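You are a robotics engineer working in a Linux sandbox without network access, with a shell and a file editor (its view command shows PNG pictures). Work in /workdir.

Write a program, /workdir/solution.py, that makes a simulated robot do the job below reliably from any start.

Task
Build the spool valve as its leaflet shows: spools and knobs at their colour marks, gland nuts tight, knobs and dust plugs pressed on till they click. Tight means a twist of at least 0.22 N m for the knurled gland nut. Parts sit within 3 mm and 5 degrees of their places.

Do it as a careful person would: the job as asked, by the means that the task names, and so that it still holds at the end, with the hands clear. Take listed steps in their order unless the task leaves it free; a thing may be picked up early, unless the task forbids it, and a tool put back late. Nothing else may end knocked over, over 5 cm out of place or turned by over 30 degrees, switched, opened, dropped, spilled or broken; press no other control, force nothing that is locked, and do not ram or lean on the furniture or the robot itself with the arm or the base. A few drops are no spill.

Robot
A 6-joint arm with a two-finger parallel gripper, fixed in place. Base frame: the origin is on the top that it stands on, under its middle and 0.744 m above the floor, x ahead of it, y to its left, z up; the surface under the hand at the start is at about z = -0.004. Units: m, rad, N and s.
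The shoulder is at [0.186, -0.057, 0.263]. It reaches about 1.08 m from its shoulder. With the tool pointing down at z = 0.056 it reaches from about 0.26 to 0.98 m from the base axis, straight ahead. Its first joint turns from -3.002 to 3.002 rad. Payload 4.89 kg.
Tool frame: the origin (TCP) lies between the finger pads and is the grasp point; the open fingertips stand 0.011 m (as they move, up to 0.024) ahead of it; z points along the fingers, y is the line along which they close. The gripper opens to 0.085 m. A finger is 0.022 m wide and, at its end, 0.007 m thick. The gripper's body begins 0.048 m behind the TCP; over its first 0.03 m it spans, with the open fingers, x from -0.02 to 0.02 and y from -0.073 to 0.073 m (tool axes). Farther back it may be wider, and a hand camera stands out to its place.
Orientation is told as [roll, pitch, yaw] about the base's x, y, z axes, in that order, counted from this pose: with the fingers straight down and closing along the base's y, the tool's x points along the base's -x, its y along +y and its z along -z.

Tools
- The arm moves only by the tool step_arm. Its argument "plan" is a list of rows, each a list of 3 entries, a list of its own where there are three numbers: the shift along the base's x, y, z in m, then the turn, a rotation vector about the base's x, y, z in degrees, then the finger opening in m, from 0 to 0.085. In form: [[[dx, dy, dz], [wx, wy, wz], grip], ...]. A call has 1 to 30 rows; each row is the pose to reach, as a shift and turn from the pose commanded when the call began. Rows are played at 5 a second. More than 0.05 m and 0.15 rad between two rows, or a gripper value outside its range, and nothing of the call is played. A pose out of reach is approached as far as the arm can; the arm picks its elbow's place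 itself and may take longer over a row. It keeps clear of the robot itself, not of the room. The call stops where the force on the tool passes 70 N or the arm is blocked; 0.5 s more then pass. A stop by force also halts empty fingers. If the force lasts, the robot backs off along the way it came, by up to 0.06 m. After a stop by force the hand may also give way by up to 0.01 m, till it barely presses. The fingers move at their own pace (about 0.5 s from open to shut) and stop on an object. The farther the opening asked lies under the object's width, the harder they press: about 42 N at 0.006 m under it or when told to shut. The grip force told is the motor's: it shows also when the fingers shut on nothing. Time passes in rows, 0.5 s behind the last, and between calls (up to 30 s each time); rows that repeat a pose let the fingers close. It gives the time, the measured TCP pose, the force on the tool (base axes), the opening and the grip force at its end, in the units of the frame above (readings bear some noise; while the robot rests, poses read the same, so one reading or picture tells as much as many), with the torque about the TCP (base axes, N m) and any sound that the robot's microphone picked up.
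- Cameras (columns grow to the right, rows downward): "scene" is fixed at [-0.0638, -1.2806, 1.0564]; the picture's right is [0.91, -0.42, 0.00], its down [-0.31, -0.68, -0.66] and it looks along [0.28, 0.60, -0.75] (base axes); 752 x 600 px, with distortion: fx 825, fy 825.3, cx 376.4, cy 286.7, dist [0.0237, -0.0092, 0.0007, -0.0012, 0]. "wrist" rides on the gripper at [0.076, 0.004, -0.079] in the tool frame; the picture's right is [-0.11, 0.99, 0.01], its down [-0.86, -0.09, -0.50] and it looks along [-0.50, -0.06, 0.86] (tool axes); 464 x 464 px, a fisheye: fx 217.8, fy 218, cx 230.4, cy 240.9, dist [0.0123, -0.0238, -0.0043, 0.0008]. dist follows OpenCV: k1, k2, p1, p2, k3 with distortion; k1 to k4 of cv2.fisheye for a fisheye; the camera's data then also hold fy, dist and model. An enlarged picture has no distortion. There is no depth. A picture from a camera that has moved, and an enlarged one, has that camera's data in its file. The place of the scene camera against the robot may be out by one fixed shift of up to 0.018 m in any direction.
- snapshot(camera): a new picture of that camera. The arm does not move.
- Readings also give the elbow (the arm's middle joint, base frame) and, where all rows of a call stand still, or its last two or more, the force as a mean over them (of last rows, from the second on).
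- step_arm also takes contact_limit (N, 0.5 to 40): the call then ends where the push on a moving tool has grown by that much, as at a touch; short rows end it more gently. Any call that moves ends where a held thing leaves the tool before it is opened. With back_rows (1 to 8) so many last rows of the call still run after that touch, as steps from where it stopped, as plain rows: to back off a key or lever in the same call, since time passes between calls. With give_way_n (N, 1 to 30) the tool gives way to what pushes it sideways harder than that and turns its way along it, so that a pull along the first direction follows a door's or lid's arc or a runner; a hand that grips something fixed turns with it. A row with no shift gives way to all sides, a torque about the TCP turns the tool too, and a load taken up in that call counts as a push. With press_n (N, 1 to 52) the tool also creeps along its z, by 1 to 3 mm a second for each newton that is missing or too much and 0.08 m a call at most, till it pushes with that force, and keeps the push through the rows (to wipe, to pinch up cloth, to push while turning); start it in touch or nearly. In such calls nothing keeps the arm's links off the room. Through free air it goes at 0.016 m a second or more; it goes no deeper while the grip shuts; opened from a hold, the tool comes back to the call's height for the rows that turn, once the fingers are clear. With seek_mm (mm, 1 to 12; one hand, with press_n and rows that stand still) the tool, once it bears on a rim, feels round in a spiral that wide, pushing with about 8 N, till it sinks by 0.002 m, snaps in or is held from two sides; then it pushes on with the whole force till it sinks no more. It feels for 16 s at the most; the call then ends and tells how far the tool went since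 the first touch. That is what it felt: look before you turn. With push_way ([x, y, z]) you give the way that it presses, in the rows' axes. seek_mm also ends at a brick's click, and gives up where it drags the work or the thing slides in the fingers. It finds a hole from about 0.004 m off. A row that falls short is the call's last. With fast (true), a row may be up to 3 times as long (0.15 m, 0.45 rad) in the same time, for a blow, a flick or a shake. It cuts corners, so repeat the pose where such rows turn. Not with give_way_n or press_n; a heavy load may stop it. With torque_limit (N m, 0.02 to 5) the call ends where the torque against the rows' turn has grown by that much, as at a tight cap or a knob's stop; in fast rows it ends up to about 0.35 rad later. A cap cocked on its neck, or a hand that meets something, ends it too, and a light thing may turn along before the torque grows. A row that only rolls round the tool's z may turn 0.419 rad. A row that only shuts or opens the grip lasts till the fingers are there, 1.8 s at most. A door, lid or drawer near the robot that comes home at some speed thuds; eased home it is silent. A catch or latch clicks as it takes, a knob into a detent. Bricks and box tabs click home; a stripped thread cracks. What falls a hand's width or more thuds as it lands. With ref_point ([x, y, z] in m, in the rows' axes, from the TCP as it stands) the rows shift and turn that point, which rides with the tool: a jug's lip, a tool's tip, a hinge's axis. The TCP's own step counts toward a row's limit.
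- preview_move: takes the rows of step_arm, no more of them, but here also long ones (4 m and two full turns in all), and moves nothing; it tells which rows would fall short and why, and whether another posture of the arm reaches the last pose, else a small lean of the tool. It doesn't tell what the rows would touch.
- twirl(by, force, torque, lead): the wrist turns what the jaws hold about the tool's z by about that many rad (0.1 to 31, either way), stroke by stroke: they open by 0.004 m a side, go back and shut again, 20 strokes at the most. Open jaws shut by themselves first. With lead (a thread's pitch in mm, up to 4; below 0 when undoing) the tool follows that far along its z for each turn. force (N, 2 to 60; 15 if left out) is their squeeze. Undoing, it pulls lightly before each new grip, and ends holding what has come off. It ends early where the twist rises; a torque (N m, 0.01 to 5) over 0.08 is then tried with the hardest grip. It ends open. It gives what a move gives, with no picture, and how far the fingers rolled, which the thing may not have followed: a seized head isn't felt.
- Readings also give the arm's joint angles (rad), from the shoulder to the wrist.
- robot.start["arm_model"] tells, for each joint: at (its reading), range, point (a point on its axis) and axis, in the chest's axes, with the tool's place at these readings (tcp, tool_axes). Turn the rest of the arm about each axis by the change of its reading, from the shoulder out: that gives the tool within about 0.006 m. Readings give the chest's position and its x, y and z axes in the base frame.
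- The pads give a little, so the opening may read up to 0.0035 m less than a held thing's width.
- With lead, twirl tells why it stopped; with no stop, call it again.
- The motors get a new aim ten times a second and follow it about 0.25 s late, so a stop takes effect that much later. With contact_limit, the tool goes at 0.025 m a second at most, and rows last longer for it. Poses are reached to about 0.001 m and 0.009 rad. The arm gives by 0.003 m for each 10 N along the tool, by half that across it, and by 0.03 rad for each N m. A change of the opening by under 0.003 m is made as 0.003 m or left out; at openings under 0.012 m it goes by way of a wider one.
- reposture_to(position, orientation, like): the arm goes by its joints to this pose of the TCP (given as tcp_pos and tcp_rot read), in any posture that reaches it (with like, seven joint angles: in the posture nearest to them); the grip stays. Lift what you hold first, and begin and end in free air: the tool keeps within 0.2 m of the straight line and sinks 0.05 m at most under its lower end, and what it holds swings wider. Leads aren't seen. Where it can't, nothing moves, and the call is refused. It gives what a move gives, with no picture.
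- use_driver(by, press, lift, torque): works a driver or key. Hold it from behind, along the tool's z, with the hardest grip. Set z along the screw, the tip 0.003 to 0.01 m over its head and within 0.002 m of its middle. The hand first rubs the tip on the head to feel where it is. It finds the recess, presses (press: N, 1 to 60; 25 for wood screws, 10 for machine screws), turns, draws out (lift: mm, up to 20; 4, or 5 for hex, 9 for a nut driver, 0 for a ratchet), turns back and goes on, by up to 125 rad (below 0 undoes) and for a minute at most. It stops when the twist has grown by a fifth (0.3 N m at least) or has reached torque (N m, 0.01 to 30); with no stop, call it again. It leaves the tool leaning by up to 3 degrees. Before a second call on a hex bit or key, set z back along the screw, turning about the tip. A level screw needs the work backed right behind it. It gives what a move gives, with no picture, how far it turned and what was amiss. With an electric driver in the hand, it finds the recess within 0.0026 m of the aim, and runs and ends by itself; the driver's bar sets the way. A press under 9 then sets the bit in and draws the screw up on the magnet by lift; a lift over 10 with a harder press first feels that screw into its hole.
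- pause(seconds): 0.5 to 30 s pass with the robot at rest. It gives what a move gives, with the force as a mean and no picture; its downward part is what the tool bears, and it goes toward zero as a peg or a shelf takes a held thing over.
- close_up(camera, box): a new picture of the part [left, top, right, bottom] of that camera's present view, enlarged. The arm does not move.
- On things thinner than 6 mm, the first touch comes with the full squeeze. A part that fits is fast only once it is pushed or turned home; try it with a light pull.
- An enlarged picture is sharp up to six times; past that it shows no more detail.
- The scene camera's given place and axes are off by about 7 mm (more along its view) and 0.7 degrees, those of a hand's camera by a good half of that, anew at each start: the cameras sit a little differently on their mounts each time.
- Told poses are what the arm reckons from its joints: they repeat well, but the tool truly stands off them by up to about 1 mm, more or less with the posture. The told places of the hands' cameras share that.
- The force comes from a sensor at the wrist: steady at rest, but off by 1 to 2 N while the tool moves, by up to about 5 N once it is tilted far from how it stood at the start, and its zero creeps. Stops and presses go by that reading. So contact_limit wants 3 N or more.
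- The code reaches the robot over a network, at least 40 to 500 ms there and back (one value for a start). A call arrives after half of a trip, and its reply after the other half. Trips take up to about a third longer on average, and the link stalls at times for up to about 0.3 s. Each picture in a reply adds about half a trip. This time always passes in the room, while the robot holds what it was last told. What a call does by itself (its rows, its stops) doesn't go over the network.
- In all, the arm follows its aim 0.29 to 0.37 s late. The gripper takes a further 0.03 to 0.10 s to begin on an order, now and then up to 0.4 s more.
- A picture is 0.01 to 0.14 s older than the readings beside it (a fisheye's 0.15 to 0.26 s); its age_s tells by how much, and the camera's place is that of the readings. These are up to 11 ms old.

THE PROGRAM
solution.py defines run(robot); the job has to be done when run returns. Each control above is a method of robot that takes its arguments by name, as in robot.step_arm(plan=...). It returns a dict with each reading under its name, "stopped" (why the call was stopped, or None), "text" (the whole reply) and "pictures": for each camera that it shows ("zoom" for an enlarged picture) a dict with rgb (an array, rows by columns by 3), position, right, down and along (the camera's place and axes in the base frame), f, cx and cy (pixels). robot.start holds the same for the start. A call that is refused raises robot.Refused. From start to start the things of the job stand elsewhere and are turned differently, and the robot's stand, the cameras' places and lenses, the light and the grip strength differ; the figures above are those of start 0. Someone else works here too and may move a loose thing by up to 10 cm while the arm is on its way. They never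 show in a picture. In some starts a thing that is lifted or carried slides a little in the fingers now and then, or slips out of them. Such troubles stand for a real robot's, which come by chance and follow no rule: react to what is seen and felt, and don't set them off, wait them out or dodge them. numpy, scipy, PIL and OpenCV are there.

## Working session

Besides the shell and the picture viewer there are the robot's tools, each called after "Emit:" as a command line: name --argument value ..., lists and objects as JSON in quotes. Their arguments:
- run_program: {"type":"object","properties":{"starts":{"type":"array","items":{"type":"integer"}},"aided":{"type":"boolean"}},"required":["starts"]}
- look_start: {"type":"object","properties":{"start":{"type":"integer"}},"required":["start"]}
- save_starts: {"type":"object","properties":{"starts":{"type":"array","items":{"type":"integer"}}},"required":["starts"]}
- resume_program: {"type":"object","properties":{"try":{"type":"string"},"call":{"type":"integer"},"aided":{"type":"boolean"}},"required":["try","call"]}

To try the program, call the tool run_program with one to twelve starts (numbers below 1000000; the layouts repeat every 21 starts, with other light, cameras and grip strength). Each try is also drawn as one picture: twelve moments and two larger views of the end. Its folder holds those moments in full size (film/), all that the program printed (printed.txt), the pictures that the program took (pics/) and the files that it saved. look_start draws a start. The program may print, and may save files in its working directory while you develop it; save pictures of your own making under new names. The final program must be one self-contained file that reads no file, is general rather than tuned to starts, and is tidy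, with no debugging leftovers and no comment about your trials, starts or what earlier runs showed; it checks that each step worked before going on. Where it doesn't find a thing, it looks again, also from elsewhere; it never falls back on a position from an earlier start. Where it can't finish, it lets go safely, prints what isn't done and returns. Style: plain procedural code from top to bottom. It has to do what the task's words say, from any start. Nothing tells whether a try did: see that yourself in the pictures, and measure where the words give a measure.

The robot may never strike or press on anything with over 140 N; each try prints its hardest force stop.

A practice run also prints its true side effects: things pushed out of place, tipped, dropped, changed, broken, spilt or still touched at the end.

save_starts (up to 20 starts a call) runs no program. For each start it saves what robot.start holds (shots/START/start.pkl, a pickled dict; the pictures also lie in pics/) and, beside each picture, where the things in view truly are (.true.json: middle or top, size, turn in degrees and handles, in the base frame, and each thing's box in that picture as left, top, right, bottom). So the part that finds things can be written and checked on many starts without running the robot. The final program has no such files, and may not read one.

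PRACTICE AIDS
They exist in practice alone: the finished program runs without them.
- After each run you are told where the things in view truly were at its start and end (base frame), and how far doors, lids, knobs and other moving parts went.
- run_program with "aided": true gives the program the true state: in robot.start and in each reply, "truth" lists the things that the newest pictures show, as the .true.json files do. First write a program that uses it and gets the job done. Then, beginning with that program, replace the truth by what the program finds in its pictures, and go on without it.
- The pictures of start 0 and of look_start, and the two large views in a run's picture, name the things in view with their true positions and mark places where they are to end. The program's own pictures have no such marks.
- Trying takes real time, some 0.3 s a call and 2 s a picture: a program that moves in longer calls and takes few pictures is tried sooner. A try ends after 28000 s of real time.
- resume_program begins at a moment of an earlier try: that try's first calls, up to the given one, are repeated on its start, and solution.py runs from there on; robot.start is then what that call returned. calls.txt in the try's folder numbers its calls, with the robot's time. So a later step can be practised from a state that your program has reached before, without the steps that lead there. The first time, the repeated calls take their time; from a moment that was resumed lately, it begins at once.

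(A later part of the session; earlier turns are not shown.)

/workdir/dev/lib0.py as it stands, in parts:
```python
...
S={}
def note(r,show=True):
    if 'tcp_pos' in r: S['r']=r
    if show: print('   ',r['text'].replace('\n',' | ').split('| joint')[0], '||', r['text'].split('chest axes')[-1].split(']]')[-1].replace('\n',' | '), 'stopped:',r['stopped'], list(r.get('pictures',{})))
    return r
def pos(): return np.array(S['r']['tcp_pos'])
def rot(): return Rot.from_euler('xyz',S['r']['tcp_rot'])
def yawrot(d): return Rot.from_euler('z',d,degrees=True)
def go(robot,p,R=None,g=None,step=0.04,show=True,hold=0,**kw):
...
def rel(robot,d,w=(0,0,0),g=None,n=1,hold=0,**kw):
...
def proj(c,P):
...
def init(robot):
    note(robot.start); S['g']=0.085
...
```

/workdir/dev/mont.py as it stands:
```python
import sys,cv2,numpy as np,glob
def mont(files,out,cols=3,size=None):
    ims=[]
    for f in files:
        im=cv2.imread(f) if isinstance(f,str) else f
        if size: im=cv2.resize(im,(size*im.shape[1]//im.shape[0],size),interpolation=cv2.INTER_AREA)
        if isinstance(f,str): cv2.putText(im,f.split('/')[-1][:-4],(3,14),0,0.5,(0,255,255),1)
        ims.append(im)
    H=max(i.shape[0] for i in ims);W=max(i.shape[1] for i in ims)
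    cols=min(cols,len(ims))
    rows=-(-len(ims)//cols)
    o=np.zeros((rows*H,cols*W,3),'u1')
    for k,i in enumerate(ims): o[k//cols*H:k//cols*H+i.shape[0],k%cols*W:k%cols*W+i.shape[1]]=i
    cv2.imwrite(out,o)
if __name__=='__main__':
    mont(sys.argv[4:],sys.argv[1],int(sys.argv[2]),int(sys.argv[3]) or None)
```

View /workdir/v/a.png

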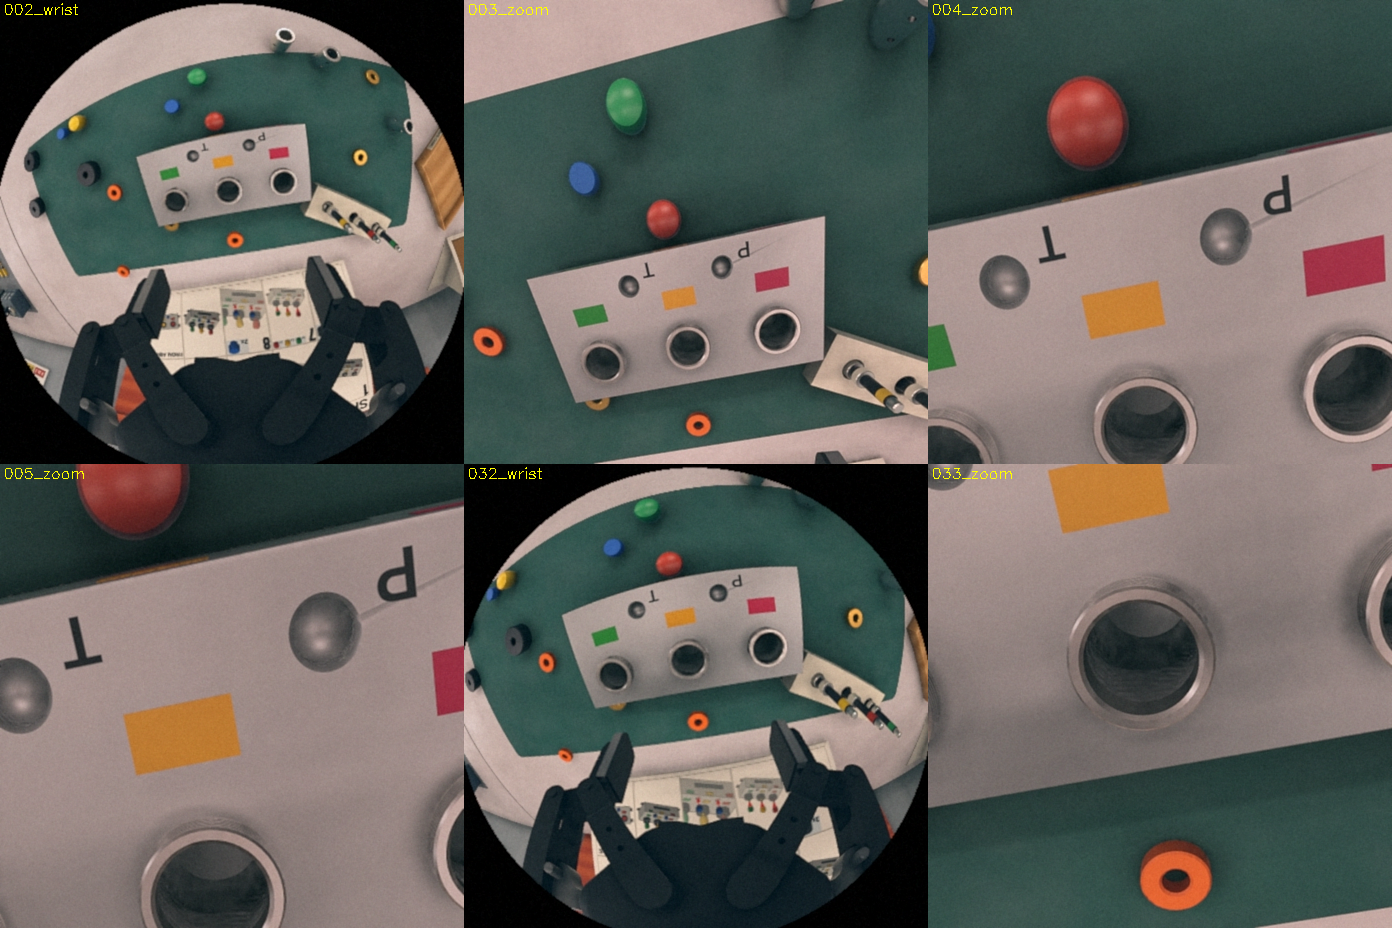

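```bash
cd /workdir; python3 - <<'E'
s=open('dev/lib0.py').read()
s=s.replace("S={}\n","S={}\nimport builtins\nLOG=open('log.txt','w')\ndef print(*a):\n    builtins.print(*a,file=LOG,flush=True)\n")
s+='''
def mount(robot):
    c=robot.snapshot(camera='wrist')['pictures']['wrist'] if 'wrist' not in robot.start.get('pictures',{}) else robot.start['pictures']['wrist']
    M=rot().as_matrix()
    S['mount']=dict(c,position=M.T@(c['position']-pos()),right=M.T@c['right'],down=M.T@c['down'],along=M.T@c['along'])
def cam():
    M=rot().as_matrix();c=S['mount']
    return dict(c,position=pos()+M@c['position'],right=M@c['right'],down=M@c['down'],along=M@c['along'])
def zoom(robot,P,rad,camera='wrist'):
    c=cam() if camera=='wrist' else S['scene']
    u=proj(c,P); h=c['f']*rad/np.linalg.norm(np.array(P)-c['position'])
    H,W=c['rgb'].shape[:2]
    box=[int(max(0,u[0]-h)),int(max(0,u[1]-h)),int(min(W,u[0]+h)),int(min(H,u[1]+h))]
    r=robot.close_up(camera=camera,box=box)
    S['truth']=r.get('truth')
    z=r['pictures']['zoom']
    S.setdefault('shots',[]).append(dict(z,tcp=pos(),rot=S['r']['tcp_rot'],gap=S['r']['finger_gap'],camera=camera,truth=r.get('truth')))
    print('zoom',len(S['shots'])-1,camera,box,r['text'][:10])
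    return z
def save(): pickle.dump(S.get('shots'),open('shots.pkl','wb'))
'''
open('dev/lib0.py','w').write(s)
E
cat dev/lib0.py > solution.py; cat >> solution.py <<'E'
def run(robot):
    init(robot); mount(robot); S['scene']=robot.start['pictures']['scene']
    B=np.array([0.385,-0.475,0.056])
    go(robot,[0.25,-0.55,0.25],yawrot(0))
    for y in (0,30,60,90,60,0,-30,-60,-90,-120,-150,-180,-210,-120):
        go(robot,[0.25,-0.55,0.25],yawrot(y),g=0.04,hold=2)
        zoom(robot,pos()+[0,0,0.07],0.13,'scene')
    for h in (0.18,0.12):
      for y in ((-170,-130,-85,-40,5,50,95) if h>0.15 else (95,50,5,-40,-85,-130,-170)):
        go(robot,[0.385,-0.475,h],yawrot(y),g=0.085,hold=2)
        zoom(robot,B,0.085)
    go(robot,[0.385,-0.475,0.15],yawrot(-80))
    for p in ([0.45,-0.47,0.15],[0.45,-0.47,0.25],[0.35,-0.48,0.15],[0.42,-0.40,0.15],[0.43,-0.55,0.15]):
        go(robot,p,yawrot(5),hold=2)
        zoom(robot,B,0.085)
        for d in (-0.06,0,0.06):
            zoom(robot,B+[0.01-d*0.1,d,0],0.04)
    save()
E
```

```text
(no output)
```

Emit:
run_program --starts '[0]'

```text
start 0: the program ran to its end; ended at 88 s after 83 calls; force stops 0; side effects: none; picture: runs/004_start0/film.png
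truly, at the start (base frame, m): steel sleeve middle [0.302, -0.198, 0.021], turned -122.0 degrees; brass guide bush middle [0.365, -0.27, 0.001], turned 87.0 degrees; seal ring middle [0.493, -0.476, 0.0], turned 166.0 degrees; red-banded spool middle [0.458, -0.284, 0.052], turned 12.0 degrees; steel sleeve middle [0.197, -0.388, 0.021], turned -59.0 degrees; brass guide bush middle [0.452, -0.574, 0.001], turned -69.0 degrees; seal ring middle [0.387, -0.659, 0.0], turned -107.0 degrees; yellow-banded spool middle [0.438, -0.333, 0.052], turned -106.0 degrees; steel sleeve middle [0.217, -0.329, 0.021], turned 73.0 degrees; brass guide bush middle [0.227, -0.238, 0.001], turned 16.0 degrees; seal ring middle [0.543, -0.7, 0.0], turned 35.0 degrees; green-banded spool middle [0.479, -0.235, 0.052], turned 93.0 degrees; knurled gland nut middle [0.279, -0.844, 0.006], turned 167.0 degrees; red knob middle [0.309, -0.485, 0.01], turned -132.0 degrees; knurled gland nut middle [0.344, -0.698, 0.006], turned 63.0 degrees; yellow knob middle [0.256, -0.698, 0.01], turned -57.0 degrees
truly, at the end (base frame, m): steel sleeve middle [0.302, -0.198, 0.021], turned -122.0 degrees; brass guide bush middle [0.365, -0.27, 0.001], turned 87.0 degrees; seal ring middle [0.493, -0.476, 0.0], turned 166.0 degrees; red-banded spool middle [0.458, -0.284, 0.052], turned 12.0 degrees; steel sleeve middle [0.197, -0.388, 0.021], turned -59.0 degrees; brass guide bush middle [0.452, -0.574, 0.001], turned -69.0 degrees; seal ring middle [0.387, -0.659, 0.0], turned -107.0 degrees; yellow-banded spool middle [0.438, -0.333, 0.052], turned -106.0 degrees; steel sleeve middle [0.217, -0.329, 0.021], turned 73.0 degrees; brass guide bush middle [0.227, -0.238, 0.001], turned 16.0 degrees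; seal ring middle [0.543, -0.7, 0.0], turned 35.0 degrees; green-banded spool middle [0.479, -0.235, 0.052], turned 93.0 degrees; knurled gland nut middle [0.279, -0.844, 0.006], turned 167.0 degrees; red knob middle [0.309, -0.485, 0.01], turned -132.0 degrees; knurled gland nut middle [0.344, -0.698, 0.006], turned 63.0 degrees; yellow knob middle [0.256, -0.698, 0.01], turned -57.0 degrees
```

```bash
cd /workdir; ls runs/004_start0; cat > dev/show.py <<'E'
import sys,pickle,cv2
sys.path.insert(0,'/workdir/dev')
from mont import mont
sh=pickle.load(open(sys.argv[1]+'/shots.pkl','rb'))
idx=eval(sys.argv[2])
ims=[]
for i in idx:
    im=sh[i]['rgb'][...,::-1].copy(); cv2.putText(im,str(i),(3,18),0,0.6,(0,255,255),1); ims.append(im)
mont(ims,'/workdir/v/a.png',int(sys.argv[3]),int(sys.argv[4]) if len(sys.argv)>4 else None)
E
python3 dev/show.py runs/004_start0 "[0,1,2,3,7,8]" 3 500
```

```text
calls.txt
film
film.png
log.txt
pics
printed.txt
shots.pkl
solution.py
```

View /workdir/v/a.png

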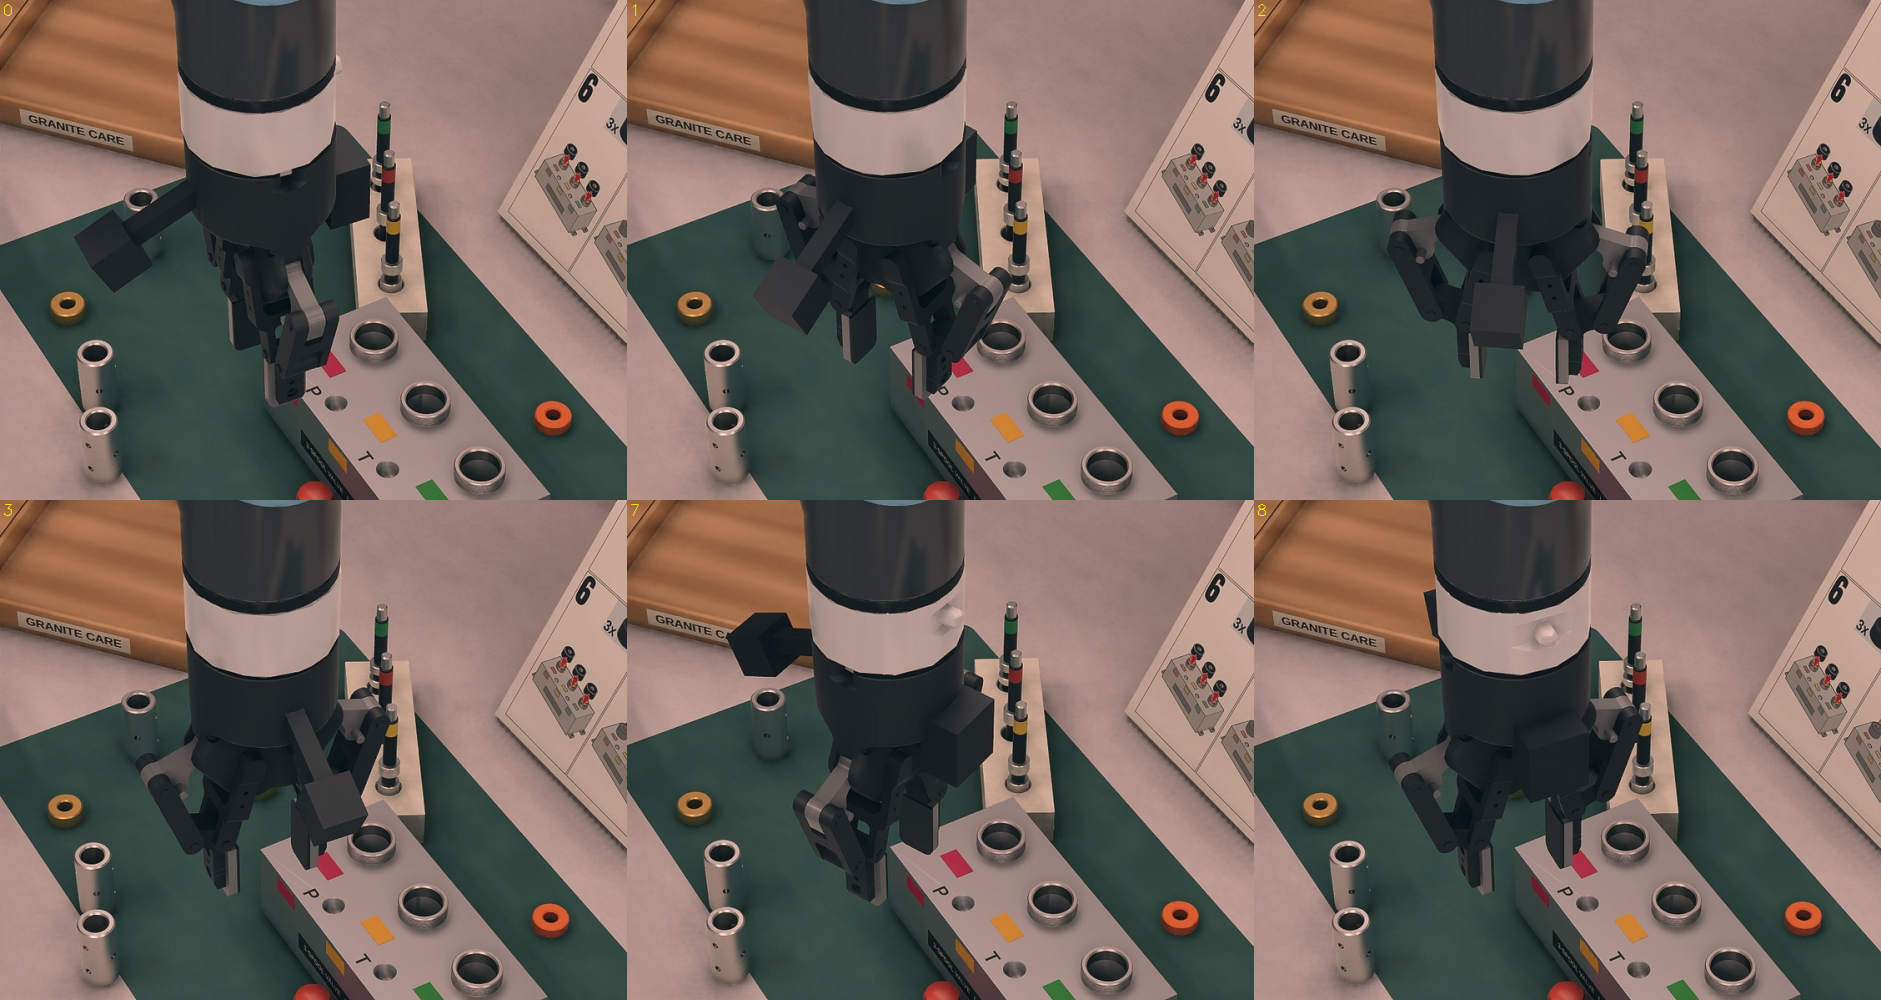

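```bash
cd /workdir; cat > dev/cal0.py <<'E'
import sys,pickle,cv2,numpy as np
from scipy.spatial.transform import Rotation as Rot
from scipy.optimize import least_squares
np.set_printoptions(precision=5,suppress=True,linewidth=150)
sh=pickle.load(open('/workdir/runs/004_start0/shots.pkl','rb'))
def axes(c): return np.stack([c['right'],c['down'],c['along']],1)
def fix(c,h):
    A=axes(c); U,_,V=np.linalg.svd(A); A=U@V
    return c['position']+A@h[:3], A@Rot.from_rotvec(h[3:6]).as_matrix()
def proj(c,P,h):
    o,A=fix(c,h); q=(np.asarray(P)-o)@A
    f=c['f']*(1+(h[6] if len(h)>6 else 0))
    return np.stack([c['cx']+f*q[...,0]/q[...,2],c['cy']+f*q[...,1]/q[...,2]],-1)
def rect(c,h,C,half,res,yaw=0):
    n=int(half/res); g=np.arange(-n,n+1)*res
    a,b=np.meshgrid(g,g)
    ex=np.array([np.cos(yaw),np.sin(yaw),0]);ey=np.array([np.sin(yaw),-np.cos(yaw),0])
    P=np.array(C)+a[...,None]*ex+b[...,None]*ey
    u=proj(c,P,h).astype('f4')
    return cv2.remap(c['rgb'],u[...,0],u[...,1],cv2.INTER_LINEAR),P
if __name__=='__main__':
    h=np.zeros(6)
    c=sh[18]
    obs=[]
    for i in list(range(14,28))+[28,32,36,40,44]:
        c=sh[i]
        im,P=rect(c,h,[0.385,-0.475,0.056],0.1,0.00025)
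        hsv=cv2.cvtColor(im,cv2.COLOR_RGB2HSV)
        lab=cv2.cvtColor(im.astype('f4')/255,cv2.COLOR_RGB2Lab)
        m=(np.hypot(lab[...,1]-7,lab[...,2]-3)>28).astype('u1')
        n,l,st,ce=cv2.connectedComponentsWithStats(m)
        for k in range(1,n):
            a=st[k,4]/16
            r=cv2.minAreaRect(np.argwhere(l==k)[:,::-1].astype('f4'))
            if 120<a<260 and st[k,4]/(r[1][0]*r[1][1])>0.9:
                mk=(l==k).astype('u1')
                inn=cv2.erode(mk,np.ones((9,9)))>0; near=cv2.dilate(mk,np.ones((11,11)))>0; out=(cv2.dilate(mk,np.ones((17,17)))>0)&~near
                if (im[out].sum(1)==0).any(): continue
                ci=im[inn].mean(0);co=im[out].mean(0)
                w=np.clip((((im-co)@(ci-co))/((ci-co)@(ci-co))-0.2)/0.6,0,1)*near
                p=(P*w[...,None]).sum((0,1))/w.sum()
                hue=np.degrees(np.arctan2(lab[inn][:,2].mean(),lab[inn][:,1].mean()))
                j=0 if hue<45 else 1 if hue<100 else 2
                obs.append((i,j,proj(c,p,h),p))
                if i==18: print(j,p,np.array(r[1])/4,a)
    print(len(obs))
    def res(x,f):
        hh=np.r_[x[:6],x[15]*f]
        return np.r_[np.concatenate([proj(sh[i],x[6+3*j:9+3*j],hh)-u for i,j,u,_ in obs]),x[:3]/0.004*0.3,x[15]]
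    for f in (1,0):
        x0=np.r_[np.zeros(6),np.concatenate([np.mean([o[3] for o in obs if o[1]==j],0) for j in range(3)]),0]
        r=least_squares(res,x0,args=(f,),x_scale=1e-3)
        print(r.x, np.std(r.fun),np.std(res(x0,f)))
    for (i,j,u,_),e in zip(obs,r.fun[:-4].reshape(-1,2)):
        if j==1: print(i,e.round(2),sh[i]['f'],sh[i]['rot'])
    np.save('/workdir/dev/h0.npy',r.x)
    M=r.x[6:15].reshape(3,3); print(np.linalg.norm(M[0]-M[1]),np.linalg.norm(M[2]-M[1]))
E
python3 dev/cal0.py
```

```text
0 [ 0.35605 -0.41666  0.056  ] [21.6907  11.50325] 248.5625
2 [ 0.36634 -0.54231  0.056  ] [22.02962 11.79233] 258.3125
49
[ 0.00008 -0.00137 -0.00717  0.00241  0.00611 -0.00242  0.35284 -0.41258  0.05187  0.35846 -0.47818  0.05192  0.36409 -0.54364  0.05205  0.00253] 0.19953237049900788 3.8021331712016764
[ 0.00008 -0.00133 -0.0071   0.00174  0.00607 -0.00242  0.35282 -0.41256  0.05221  0.35844 -0.47818  0.05224  0.36407 -0.54367  0.05242  0.     ] 0.20301356816272967 3.8021331712016764
14 [ 0.17 -0.24] 497.9 [-0.004, -0.002, -2.967]
15 [-0.06 -0.17] 497.9 [-0.002, -0.002, -2.271]
20 [-0.05  0.22] 500.2 [0.002, 0.0, 1.66]
21 [-0.05 -0.06] 352.5 [0.002, 0.0, 1.658]
22 [0.3  0.14] 353.3 [0.002, 0.0, 0.872]
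23 [-0.16  0.19] 353.3 [-0.005, 0.005, 0.089]
24 [-0.27 -0.07] 351.6 [0.0, -0.003, -0.7]
25 [-0.16 -0.28] 353.3 [0.0, -0.003, -1.484]
26 [0.14 0.17] 353.3 [-0.001, 0.0, -2.267]
27 [0.25 0.07] 350.6 [-0.002, 0.0, -2.971]
28 [-0.27 -0.02] 260.7 [0.0, 0.004, 0.087]
36 [-0.13 -0.02] 491.6 [0.004, -0.003, 0.089]
40 [0.24 0.04] 284.9 [0.0, 0.0, 0.089]
44 [ 0.26 -0.03] 202.5 [0.0, 0.0, 0.089]
0.06586828810419515 0.06572823990102733
```

```bash
cd /workdir; cat > dev/t1.py <<'E'
from cal0 import *
from mont import mont
x=np.load('/workdir/dev/h0.npy');h=x[:6];M=x[6:15].reshape(3,3)
u=M[2]-M[0];yaw=np.arctan2(u[1],u[0])
ims=[]
for i,dz in ((28,0),(25,0),(23,0.012),(21,0.012)):
    im,P=rect(sh[i],h,M[1]+[0,0,dz],0.12,0.00025,yaw)
    im=im[...,::-1].copy()
    for k in range(-12,13):
        for l in range(-12,13):
            cv2.circle(im,(480+40*k,480+40*l),1,(0,255,255),-1)
    ims.append(im[180:700])
mont(ims,'/workdir/v/a.png',2)
E
cd dev; python3 t1.py
```

```text
(no output)
```

View /workdir/v/a.png

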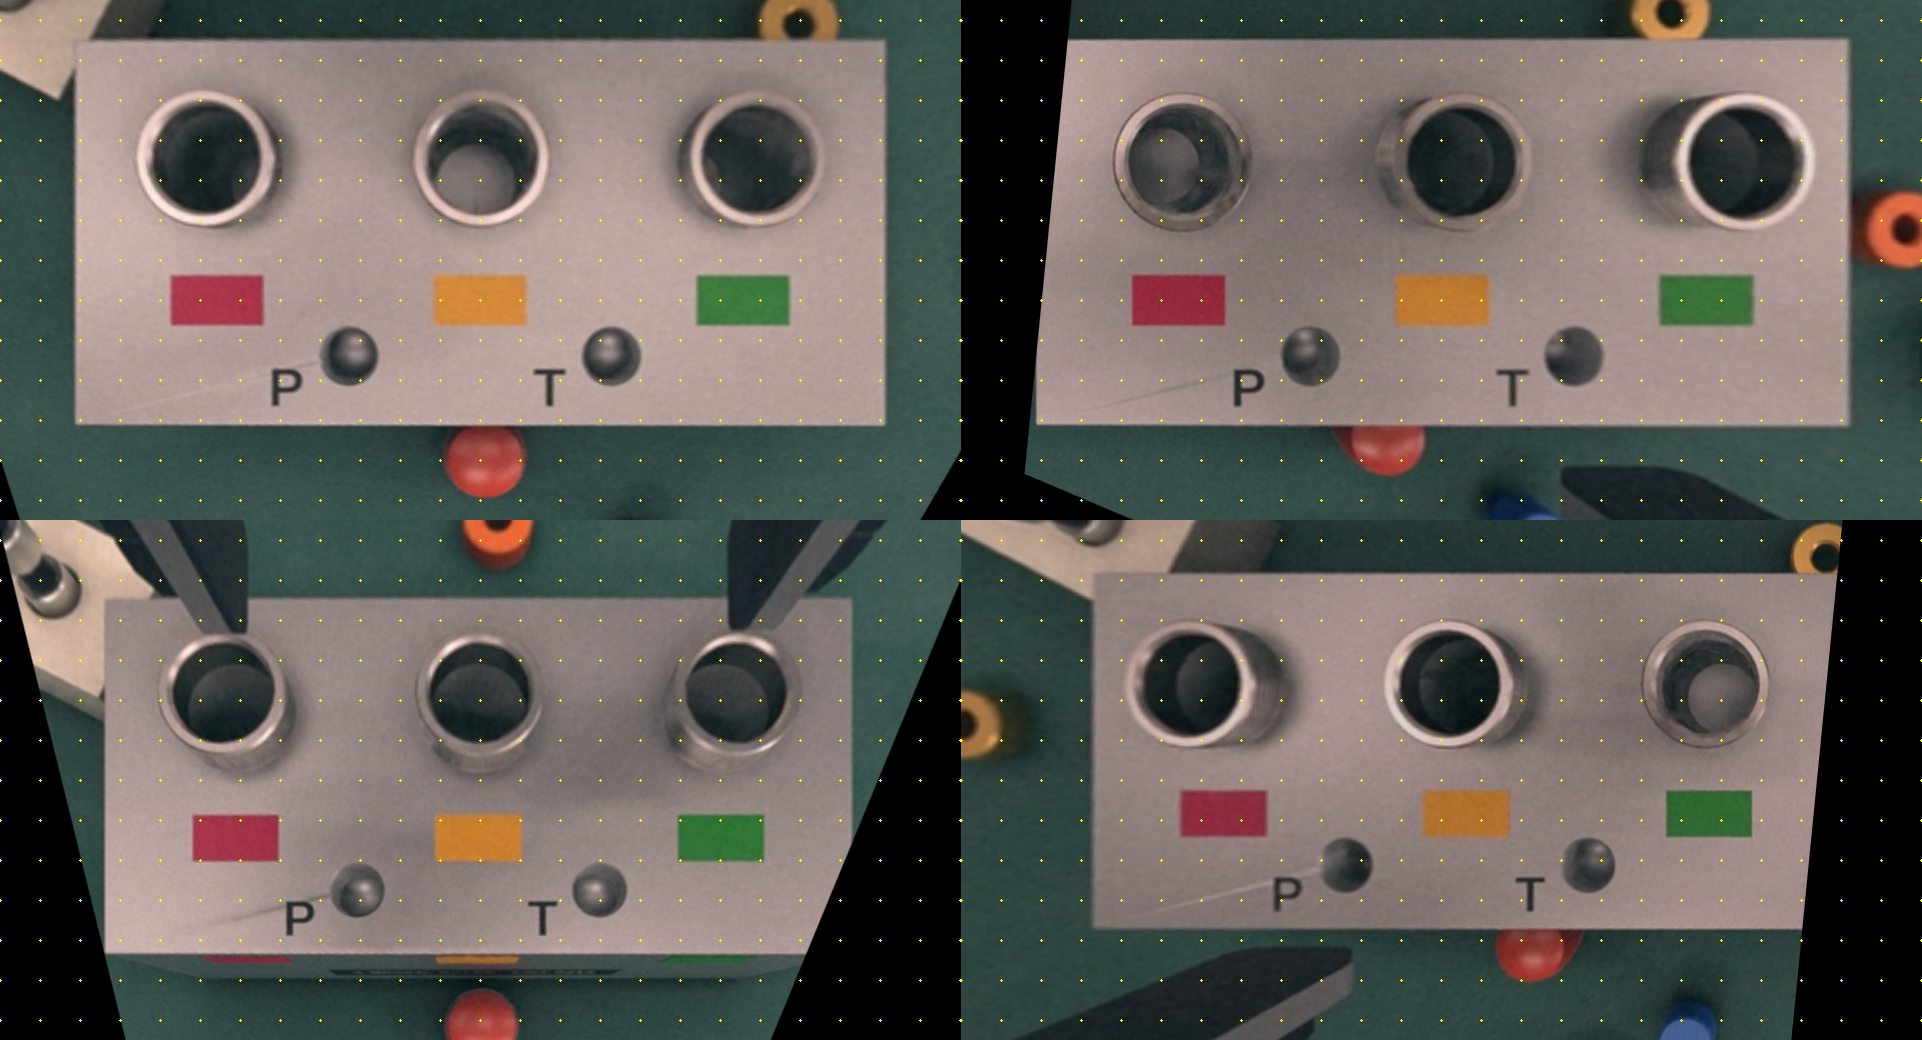

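```bash
cd /workdir; cat > dev/circ.py <<'E'
from cal0 import *
from scipy.ndimage import map_coordinates,gaussian_filter1d
def fitcircle(views,h,C,r,sign,reach=(6,3,2),n=72,fixz=False):
    t=np.arange(n)*2*np.pi/n; e=np.stack([np.cos(t),np.sin(t),0*t],1)
    x=np.r_[C,r]
    for R in reach:
        obs=[]
        for c in views:
            u=proj(c,x[:3]+x[3]*e,h); tg=np.roll(u,-1,0)-np.roll(u,1,0); nr=np.stack([tg[:,1],-tg[:,0]],1); nr/=np.linalg.norm(nr,axis=1)[:,None]
            nr*=np.sign(((u-u.mean(0))*nr).sum(1))[:,None]
            s=np.arange(-R-2,R+2.01,0.25)
            q=u[:,None]+s[None,:,None]*nr[:,None]
            pr=np.stack([map_coordinates(c['rgb'][...,k].astype('f4'),[q[...,1],q[...,0]],order=1) for k in range(3)],-1)
            g=gaussian_filter1d(pr,3,axis=1,order=1)
            g=sign*g.sum(-1) if sign else np.linalg.norm(g,axis=-1)
            g[:,:8]=0;g[:,-8:]=0
            k=g.argmax(1); ok=(g.max(1)>0.8)&(u>8).all(1)&(u<455).all(1)
            obs.append((c,q[np.arange(n),k],nr,ok))
        z0=x[2]
        f=lambda x:np.r_[np.concatenate([((proj(c,x[:3]+x[3]*e,h)-q)*nr).sum(1)[ok] for c,q,nr,ok in obs]),(x[2]-z0)*1e6*fixz]
        r=least_squares(f,x,loss='soft_l1',f_scale=0.3,x_scale=1e-3);x=r.x
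    return x,np.median(abs(r.fun)),len(r.fun)
if __name__=='__main__':
    x=np.load('/workdir/dev/h0.npy');h=x[:6];M=x[6:15].reshape(3,3)
    u=M[2]-M[0];s=np.linalg.norm(u)/0.13;u[2]=0;u/=np.linalg.norm(u);v=np.cross([0,0,1],u);B=np.stack([u,v,[0,0,1]],1);O=M.mean(0)
    print(s,O,u)
    views=sh[14:48]
    for a in (-1,0,1):
        x,e,n=fitcircle(views,h,O+B@[a*0.0658,0.0325,0.009],0.0128,1); print(x,(x[:3]-O)@B/s*1000,x[3]/s*1000,e,n)
        x,e,n=fitcircle(views,h,x[:3],0.016,-1,reach=(3,2)); print('  outer',(x[:3]-O)@B/s*1000,x[3]/s*1000,e,n)
    for a in (-1,1):
        x,e,n=fitcircle(views,h,O+B@[a*0.0329,-0.014,0.0],0.0072,1); print(x,(x[:3]-O)@B/s*1000,x[3]/s*1000,e,n)
E
cd dev; python3 circ.py
```

```text
1.0122803849341584 [ 0.35844 -0.47814  0.05229] [ 0.08549 -0.99634  0.     ]
[ 0.38685 -0.40999  0.06116  0.01316] [-64.67064  33.70803   8.76712] 13.003416324915486 0.7443709089384238 1739
  outer [-65.00389  33.97595   8.99382] 15.718553104934706 0.3494598118656693 1704
[ 0.39257 -0.47536  0.06061  0.01322] [ 0.14496 33.82185  8.22157] 13.056727301584129 0.7396559161220595 1725
  outer [ 0.00442 34.00954  8.91024] 15.700527885551638 0.39865673247269123 1685
[ 0.39813 -0.54099  0.06067  0.01317] [65.21305 33.75084  8.27935] 13.007364140733133 0.7359136219248599 1730
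  outer [65.10808 33.98591  8.65387] 15.696861112039915 0.5986929933974704 1655
[ 0.3417  -0.44658  0.05213  0.0074 ] [-32.47729 -13.81654  -0.15451] 7.314251156175239 0.25323443864471784 1711
[ 0.34731 -0.51214  0.05208  0.00742] [ 32.52994 -13.83499  -0.20832] 7.334590328902361 0.24994269380478262 1601
```

```bash
cd /workdir; cat >> dev/lib0.py <<'E'
SC=1.01228;O=np.array([0.35844,-0.47814,0.0523]);U=np.array([0.08549,-0.99634,0]);V=np.array([0.99634,0.08549,0]);Z=np.array([0,0,1.])
def body(u,v,z): p=O+SC*(u*U+v*V); p[2]=z; return p
def down(robot,d,lim=4,step=0.002,**kw):
    return rel(robot,[0,0,-d],n=min(30,int(np.ceil(d/step))),contact_limit=lim,**kw)
E
cat dev/lib0.py > solution.py; cat >> solution.py <<'E'
def run(robot):
    init(robot); mount(robot); S['scene']=robot.start['pictures']['scene']
    go(robot,[0.3,-0.5,0.2],yawrot(5))
    for g in (0.085,0.06,0.04,0.024,0.0):
        go(robot,body(0,-0.026,0.09),yawrot(5),g=g,hold=3)
        down(robot,0.03,4,0.001); note(robot.pause(seconds=0.5))
    go(robot,body(0,-0.026,0.12),yawrot(5))
    for p in ([0.40,-0.78],[0.15,-0.6]):
        go(robot,p+[0.12],yawrot(5)); go(robot,p+[0.035],yawrot(5),hold=2)
        down(robot,0.03,4,0.002); note(robot.pause(seconds=0.5)); rel(robot,[0,0,0],hold=2); rel(robot,[0,0,0.01],hold=2)
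        go(robot,p+[0.12],yawrot(5))
    for d in ([0.003,0,0],[-0.003,0,0],[0.0015,0,0],[-0.0015,0,0],[0,0.0022,0],[0,-0.0022,0],[0,0,0.0033],[0,0,-0.0033],[0.01,0,0],[-0.01,0,0]):
        rel(robot,d,hold=2)
    S['g']=0.085
    for name,P in (('nut',[0.344,-0.698,0.006]),('knob',[0.256,-0.698,0.01]),('plug',[0.253,-0.738,0.008]),('seal',[0.387,-0.659,0.0]),('bush',[0.365,-0.27,0.001]),('sleeve',[0.217,-0.329,0.021]),('spool',[0.458,-0.284,0.052])):
        P=np.array(P)
        go(robot,[pos()[0],pos()[1],0.15])
        go(robot,[P[0],P[1],0.15],yawrot(0))
        h=0.075 if name not in('spool','sleeve') else 0.14 if name=='spool' else 0.1
        for y,off in ((0,0.0),(-90,0.0),(-180 if name!='spool' else 60,0.0),(0,-0.09)):
            if name=='bush' and y==-180: y=-45
            go(robot,[P[0]+off,P[1],h],yawrot(y),hold=3)
            zoom(robot,P,0.04 if name!='spool' else 0.07)
        if name=='spool': go(robot,[P[0]-0.1,P[1]+0.02,0.045],yawrot(-15),hold=3);zoom(robot,P,0.07)
        elif name!='sleeve': go(robot,[P[0]-0.06,P[1],0.045],yawrot(0),hold=3);zoom(robot,P,0.03)
        else: go(robot,[P[0]-0.06,P[1],0.065],yawrot(0),hold=3);zoom(robot,P,0.04)
    go(robot,[pos()[0],pos()[1],0.15])
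    save()
E
```

```text
(no output)
```

Emit:
run_program --starts '[0]' --aided true

```text
start 0: the program ran to its end; ended at 223 s after 126 calls; force stops 0; side effects: none; picture: runs/005_start0/film.png
truly, at the start (base frame, m): steel sleeve middle [0.302, -0.198, 0.021], turned -122.0 degrees; brass guide bush middle [0.365, -0.27, 0.001], turned 87.0 degrees; seal ring middle [0.493, -0.476, 0.0], turned 166.0 degrees; red-banded spool middle [0.458, -0.284, 0.052], turned 12.0 degrees; steel sleeve middle [0.197, -0.388, 0.021], turned -59.0 degrees; brass guide bush middle [0.452, -0.574, 0.001], turned -69.0 degrees; seal ring middle [0.387, -0.659, 0.0], turned -107.0 degrees; yellow-banded spool middle [0.438, -0.333, 0.052], turned -106.0 degrees; steel sleeve middle [0.217, -0.329, 0.021], turned 73.0 degrees; brass guide bush middle [0.227, -0.238, 0.001], turned 16.0 degrees; seal ring middle [0.543, -0.7, 0.0], turned 35.0 degrees; green-banded spool middle [0.479, -0.235, 0.052], turned 93.0 degrees; knurled gland nut middle [0.279, -0.844, 0.006], turned 167.0 degrees; red knob middle [0.309, -0.485, 0.01], turned -132.0 degrees; knurled gland nut middle [0.344, -0.698, 0.006], turned 63.0 degrees; yellow knob middle [0.256, -0.698, 0.01], turned -57.0 degrees
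truly, at the end (base frame, m): steel sleeve middle [0.302, -0.198, 0.021], turned -122.0 degrees; brass guide bush middle [0.365, -0.27, 0.001], turned 87.0 degrees; seal ring middle [0.493, -0.476, 0.0], turned 166.0 degrees; red-banded spool middle [0.458, -0.284, 0.052], turned 12.0 degrees; steel sleeve middle [0.197, -0.388, 0.021], turned -59.0 degrees; brass guide bush middle [0.452, -0.574, 0.001], turned -69.0 degrees; seal ring middle [0.387, -0.659, 0.0], turned -107.0 degrees; yellow-banded spool middle [0.438, -0.333, 0.052], turned -106.0 degrees; steel sleeve middle [0.217, -0.329, 0.021], turned 73.0 degrees; brass guide bush middle [0.227, -0.238, 0.001], turned 16.0 degrees; seal ring middle [0.543, -0.7, 0.0], turned 35.0 degrees; green-banded spool middle [0.479, -0.235, 0.052], turned 93.0 degrees; knurled gland nut middle [0.279, -0.844, 0.006], turned 167.0 degrees; red knob middle [0.309, -0.485, 0.01], turned -132.0 degrees; knurled gland nut middle [0.344, -0.698, 0.006], turned 63.0 degrees; yellow knob middle [0.256, -0.698, 0.01], turned -57.0 degrees
```

```bash
cd /workdir; python3 - <<'E'
s=open('dev/lib0.py').read()
a=s.index("    if show: print('   ',r['text']"); b=s.index("\n",a)
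s=s[:a]+'''    if show:
        skip=('clock','tcp_','ft_force','wrist_t','finger_gap','grasp_f','joint','elbow','chest','mean force')
        print('   t',r.get('clock'),'p',r['tcp_pos'],r['tcp_rot'],'F',r.get('mean force',r['ft_force']),'T',r['wrist_torque'],'g',r['finger_gap'],r['grasp_force'],[l for l in r['text'].split('\\n') if not l.startswith(skip)] or '',r['stopped'] or '')'''+s[b:]
open('dev/lib0.py','w').write(s)
E
sed -e 's/tcp_pos/p/;s/tcp_rot/r/;s/ft_force/F/;s/| wrist_torque[^|]*//;s/finger_gap/g/;s/| grasp_force[^|]*//;s/stopped: None \[\]//' runs/005_start0/log.txt | head -78 | cut -c1-330; python3 dev/show.py runs/005_start0 "[0,1,3,4,5,6,8,9,10,11,13,14,15,16,18,19]" 4
```

```text
    clock: 0.0 | p: [-0.0477, -0.5584, 0.3064] | r: [0.002, 0.0, 0.0] | F: [0.0, 0.0, 0.0] | g: 0.0853 ||  stopped: None ['scene', 'wrist']
go [ 0.3 -0.5  0.2] {} 1.0s
    clock: 2.8 | p: [0.3001, -0.4998, 0.1998] | r: [0.002, 0.007, 0.089] | F: [-0.2, 0.1, 0.1] | g: 0.0853 ||  
go [ 0.3322 -0.4804  0.09  ] {} 0.7s
    clock: 4.8 | p: [0.3326, -0.4807, 0.0902] | r: [-0.004, -0.004, 0.087] | F: [-0.1, -0.1, 0.7] | mean force: [0.16, -0.41, 0.15] | g: 0.0853 ||  
rel [ 0.    0.   -0.03] [0. 0. 0.] 0.085 {'contact_limit': 4} 2.1s
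    clock: 10.7 | p: [0.3324, -0.4806, 0.067] | r: [-0.002, -0.004, 0.087] | F: [-0.1, 0.1, 1.2] | g: 0.0853 ||  | stopped in row 27: the force on the tool changed by as much as was asked; the commanded pose now lies on the row's line, as far along as the tool got stopped: stopped in row 27: the force on the tool changed by as m
    clock: 11.9 | p: [0.3324, -0.4806, 0.0671] | r: [-0.004, -0.004, 0.087] | F: [0.0, 0.1, 0.7] | mean force: [-0.06, 0.09, 0.91] | g: 0.0853 ||  
go [ 0.3322 -0.4804  0.09  ] {} 0.6s
    clock: 13.5 | p: [0.3325, -0.4803, 0.0894] | r: [0.0, -0.003, 0.087] | F: [-0.2, -0.5, 0.3] | mean force: [-0.16, -0.23, 0.04] | g: 0.0605 ||  
rel [ 0.    0.   -0.03] [0. 0. 0.] 0.06 {'contact_limit': 4} 1.5s
    clock: 17.6 | p: [0.3321, -0.4804, 0.0747] | r: [0.0, -0.003, 0.087] | F: [-0.1, -0.5, 0.7] | g: 0.0605 ||  | stopped in row 18: the force on the tool changed by as much as was asked; the commanded pose now lies on the row's line, as far along as the tool got stopped: stopped in row 18: the force on the tool changed by as mu
    clock: 18.7 | p: [0.3321, -0.4804, 0.0747] | r: [0.0, -0.003, 0.087] | F: [-0.4, -0.2, 0.8] | mean force: [-0.28, -0.29, 0.68] | g: 0.0605 ||  
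go [ 0.3322 -0.4804  0.09  ] {} 0.6s
    clock: 20.3 | p: [0.3321, -0.4802, 0.09] | r: [0.0, -0.003, 0.087] | F: [-0.3, -0.2, -0.2] | mean force: [-0.15, -0.17, 0.09] | g: 0.0403 ||  
rel [ 0.    0.   -0.03] [0. 0. 0.] 0.04 {'contact_limit': 4} 1.3s
    clock: 23.9 | p: [0.3321, -0.4805, 0.0781] | r: [0.0, -0.003, 0.087] | F: [-0.2, -0.2, 1.1] | g: 0.0403 ||  | stopped in row 15: the force on the tool changed by as much as was asked; the commanded pose now lies on the row's line, as far along as the tool got stopped: stopped in row 15: the force on the tool changed by as mu
    clock: 25.0 | p: [0.3321, -0.4805, 0.0781] | r: [0.0, -0.003, 0.087] | F: [0.0, -0.3, 0.6] | mean force: [-0.18, -0.2, 0.86] | g: 0.0403 ||  
go [ 0.3322 -0.4804  0.09  ] {} 0.6s
    clock: 26.6 | p: [0.3322, -0.4804, 0.0904] | r: [0.005, 0.005, 0.088] | F: [0.1, -0.2, -0.1] | mean force: [-0.09, -0.04, 0.04] | g: 0.0245 ||  
rel [ 0.    0.   -0.03] [0. 0. 0.] 0.024 {'contact_limit': 4} 1.2s
    clock: 29.8 | p: [0.332, -0.4806, 0.0799] | r: [0.005, 0.003, 0.088] | F: [0.1, 0.1, 0.4] | g: 0.0245 ||  | stopped in row 13: the force on the tool changed by as much as was asked; the commanded pose now lies on the row's line, as far along as the tool got stopped: stopped in row 13: the force on the tool changed by as much
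    clock: 30.9 | p: [0.332, -0.4806, 0.0799] | r: [0.005, 0.003, 0.088] | F: [0.2, 0.2, 0.9] | mean force: [0.17, 0.14, 0.54] | g: 0.0245 ||  
go [ 0.3322 -0.4804  0.09  ] {} 0.7s
    clock: 32.5 | p: [0.3322, -0.48, 0.0901] | r: [0.0, -0.004, 0.087] | F: [0.2, -0.4, -0.2] | mean force: [0.08, -0.08, -0.05] | g: 0.0 ||  
rel [ 0.    0.   -0.03] [0. 0. 0.] 0.0 {'contact_limit': 4} 1.5s
    clock: 35.6 | p: [0.3323, -0.4803, 0.0797] | r: [0.0, -0.004, 0.087] | F: [-0.1, -0.4, 0.7] | g: 0.0 ||  | stopped in row 13: the force on the tool changed by as much as was asked; the commanded pose now lies on the row's line, as far along as the tool got stopped: stopped in row 13: the force on the tool changed by as much 
    clock: 36.7 | p: [0.3323, -0.4803, 0.0797] | r: [0.0, -0.004, 0.087] | F: [0.1, -0.3, 0.3] | mean force: [0.01, -0.18, 0.49] | g: 0.0 ||  
go [ 0.3322 -0.4804  0.12  ] {} 0.6s
    clock: 37.9 | p: [0.3321, -0.4799, 0.1204] | r: [-0.007, 0.002, 0.088] | F: [-0.2, 0.2, -0.1] | g: 0.0 ||  
go [ 0.4  -0.78  0.12] {} 1.2s
    clock: 40.3 | p: [0.4002, -0.7804, 0.1195] | r: [0.005, 0.004, 0.089] | F: [0.3, 0.1, -0.1] | g: 0.0 ||  
go [ 0.4   -0.78   0.035] {} 0.9s
    clock: 42.1 | p: [0.4004, -0.7796, 0.0353] | r: [0.0, 0.0, 0.082] | F: [0.1, -0.2, -0.1] | mean force: [-0.13, -0.35, -0.13] | g: 0.0 ||  
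rel [ 0.    0.   -0.03] [0. 0. 0.] 0.0 {'contact_limit': 4} 1.7s
    clock: 44.8 | p: [0.4006, -0.7799, 0.0198] | r: [0.0, 0.0, 0.084] | F: [0.3, -0.3, 1.3] | g: 0.0 ||  | stopped in row 11: the force on the tool changed by as much as was asked; the commanded pose now lies on the row's line, as far along as the tool got stopped: stopped in row 11: the force on the tool changed by as much as w
    clock: 45.9 | p: [0.4006, -0.7798, 0.0198] | r: [0.0, 0.0, 0.084] | F: [0.1, 0.0, 0.7] | mean force: [0.04, -0.04, 0.73] | g: 0.0 ||  
rel [0. 0. 0.] [0. 0. 0.] 0.0 {} 0.7s
    clock: 47.3 | p: [0.4006, -0.7798, 0.0198] | r: [0.0, 0.0, 0.084] | F: [0.4, 0.2, 0.6] | mean force: [0.06, 0.05, 0.63] | g: 0.0 ||  
rel [0.   0.   0.01] [0. 0. 0.] 0.0 {} 0.9s
    clock: 48.7 | p: [0.4006, -0.7797, 0.0294] | r: [0.0, 0.0, 0.084] | F: [-0.1, -0.3, -0.2] | mean force: [0.09, -0.21, -0.12] | g: 0.0 ||  
go [ 0.4  -0.78  0.12] {} 0.6s
    clock: 50.1 | p: [0.3994, -0.78, 0.1201] | r: [0.0, 0.0, 0.084] | F: [0.0, -0.5, -0.2] | g: 0.0 ||  
go [ 0.15 -0.6   0.12] {} 1.2s
    clock: 52.5 | p: [0.1502, -0.6, 0.12] | r: [-0.005, -0.005, 0.093] | F: [0.2, 0.0, 0.6] | g: 0.0 ||  
go [ 0.15  -0.6    0.035] {} 1.2s
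    clock: 54.3 | p: [0.1504, -0.6002, 0.0349] | r: [0.004, 0.005, 0.084] | F: [0.0, 0.0, -0.1] | mean force: [0.07, -0.24, -0.02] | g: 0.0 ||  
rel [ 0.    0.   -0.03] [0. 0. 0.] 0.0 {'contact_limit': 4} 1.2s
    clock: 57.0 | p: [0.1502, -0.6004, 0.02] | r: [0.004, 0.003, 0.084] | F: [0.1, -0.3, 0.8] | g: 0.0 ||  | stopped in row 10: the force on the tool changed by as much as was asked; the commanded pose now lies on the row's line, as far along as the tool got stopped: stopped in row 10: the force on the tool changed by as much as
    clock: 58.1 | p: [0.1502, -0.6003, 0.02] | r: [0.004, 0.005, 0.084] | F: [-0.1, -0.3, 0.6] | mean force: [-0.04, -0.14, 0.65] | g: 0.0 ||  
rel [0. 0. 0.] [0. 0. 0.] 0.0 {} 1.0s
    clock: 59.5 | p: [0.1502, -0.6003, 0.02] | r: [0.004, 0.005, 0.084] | F: [-0.1, -0.1, 0.4] | mean force: [-0.03, -0.08, 0.6] | g: 0.0 ||  
rel [0.   0.   0.01] [0. 0. 0.] 0.0 {} 0.6s
    clock: 60.9 | p: [0.1501, -0.6003, 0.0294] | r: [0.004, 0.005, 0.084] | F: [0.1, 0.1, -0.1] | mean force: [0.01, 0.18, -0.07] | g: 0.0 ||  
go [ 0.15 -0.6   0.12] {} 0.7s
    clock: 62.3 | p: [0.1503, -0.6, 0.1204] | r: [-0.002, -0.004, 0.084] | F: [-0.1, 0.1, 0.0] | g: 0.0 ||  
rel [0.003 0.    0.   ] [0. 0. 0.] 0.0 {} 0.6s
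    clock: 63.7 | p: [0.1531, -0.6, 0.1204] | r: [-0.002, -0.004, 0.084] | F: [-0.2, 0.3, 0.0] | mean force: [-0.08, 0.17, 0.04] | g: 0.0 ||  
rel [-0.003  0.     0.   ] [0. 0. 0.] 0.0 {} 0.9s
    clock: 65.1 | p: [0.1497, -0.5998, 0.1203] | r: [-0.002, -0.004, 0.084] | F: [0.2, 0.0, 0.2] | mean force: [0.33, 0.03, 0.21] | g: 0.0 ||  
rel [0.0015 0.     0.    ] [0. 0. 0.] 0.0 {} 0.6s
    clock: 66.5 | p: [0.1517, -0.5996, 0.1203] | r: [-0.002, -0.004, 0.084] | F: [0.0, 0.0, 0.1] | mean force: [0.15, 0.0, 0.17] | g: 0.0 ||  
rel [-0.0015  0.      0.    ] [0. 0. 0.] 0.0 {} 0.6s
    clock: 67.9 | p: [0.1503, -0.6001, 0.1203] | r: [-0.002, -0.004, 0.084] | F: [0.3, 0.0, 0.2] | mean force: [0.22, -0.16, 0.39] | g: 0.0 ||  
rel [0.     0.0022 0.    ] [0. 0. 0.] 0.0 {} 0.6s
    clock: 69.3 | p: [0.1503, -0.5977, 0.1204] | r: [-0.002, -0.004, 0.084] | F: [0.2, -0.1, 0.1] | mean force: [0.2, -0.12, 0.12] | g: 0.0 ||  
rel [ 0.     -0.0022  0.    ] [0. 0. 0.] 0.0 {} 0.9s
    clock: 70.7 | p: [0.1492, -0.5998, 0.1206] | r: [-0.002, -0.004, 0.084] | F: [0.0, 0.4, 0.0] | mean force: [0.2, 0.26, 0.08] | g: 0.0 ||  
rel [0.     0.     0.0033] [0. 0. 0.] 0.0 {} 0.6s
    clock: 72.1 | p: [0.1499, -0.6001, 0.1236] | r: [-0.002, -0.004, 0.084] | F: [0.1, 0.1, 0.1] | mean force: [0.2, 0.05, 0.16] | g: 0.0 ||  
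rel [ 0.      0.     -0.0033] [0. 0. 0.] 0.0 {} 0.6s
    clock: 73.5 | p: [0.1499, -0.5999, 0.1205] | r: [-0.002, -0.004, 0.084] | F: [0.0, -0.2, 0.4] | mean force: [-0.01, -0.07, 0.35] | g: 0.0 ||  
rel [0.01 0.   0.  ] [0. 0. 0.] 0.0 {} 0.6s
    clock: 74.9 | p: [0.1603, -0.5994, 0.1206] | r: [-0.002, -0.004, 0.084] | F: [-0.4, 0.1, 0.5] | mean force: [-0.02, -0.01, 0.27] | g: 0.0 ||  
rel [-0.01  0.    0.  ] [0. 0. 0.] 0.0 {} 0.9s
    clock: 76.3 | p: [0.1497, -0.6002, 0.1207] | r: [-0.002, -0.004, 0.09] | F: [0.1, -0.1, 0.1] | mean force: [0.08, -0.06, -0.05] | g: 0.0 ||  
go [ 0.1497 -0.6002  0.15  ] {} 0.6s
    clock: 78.0 | p: [0.1497, -0.6001, 0.1498] | r: [-0.003, -0.004, 0.09] | F: [-0.1, 0.0, -0.2] | g: 0.0853 ||  
```

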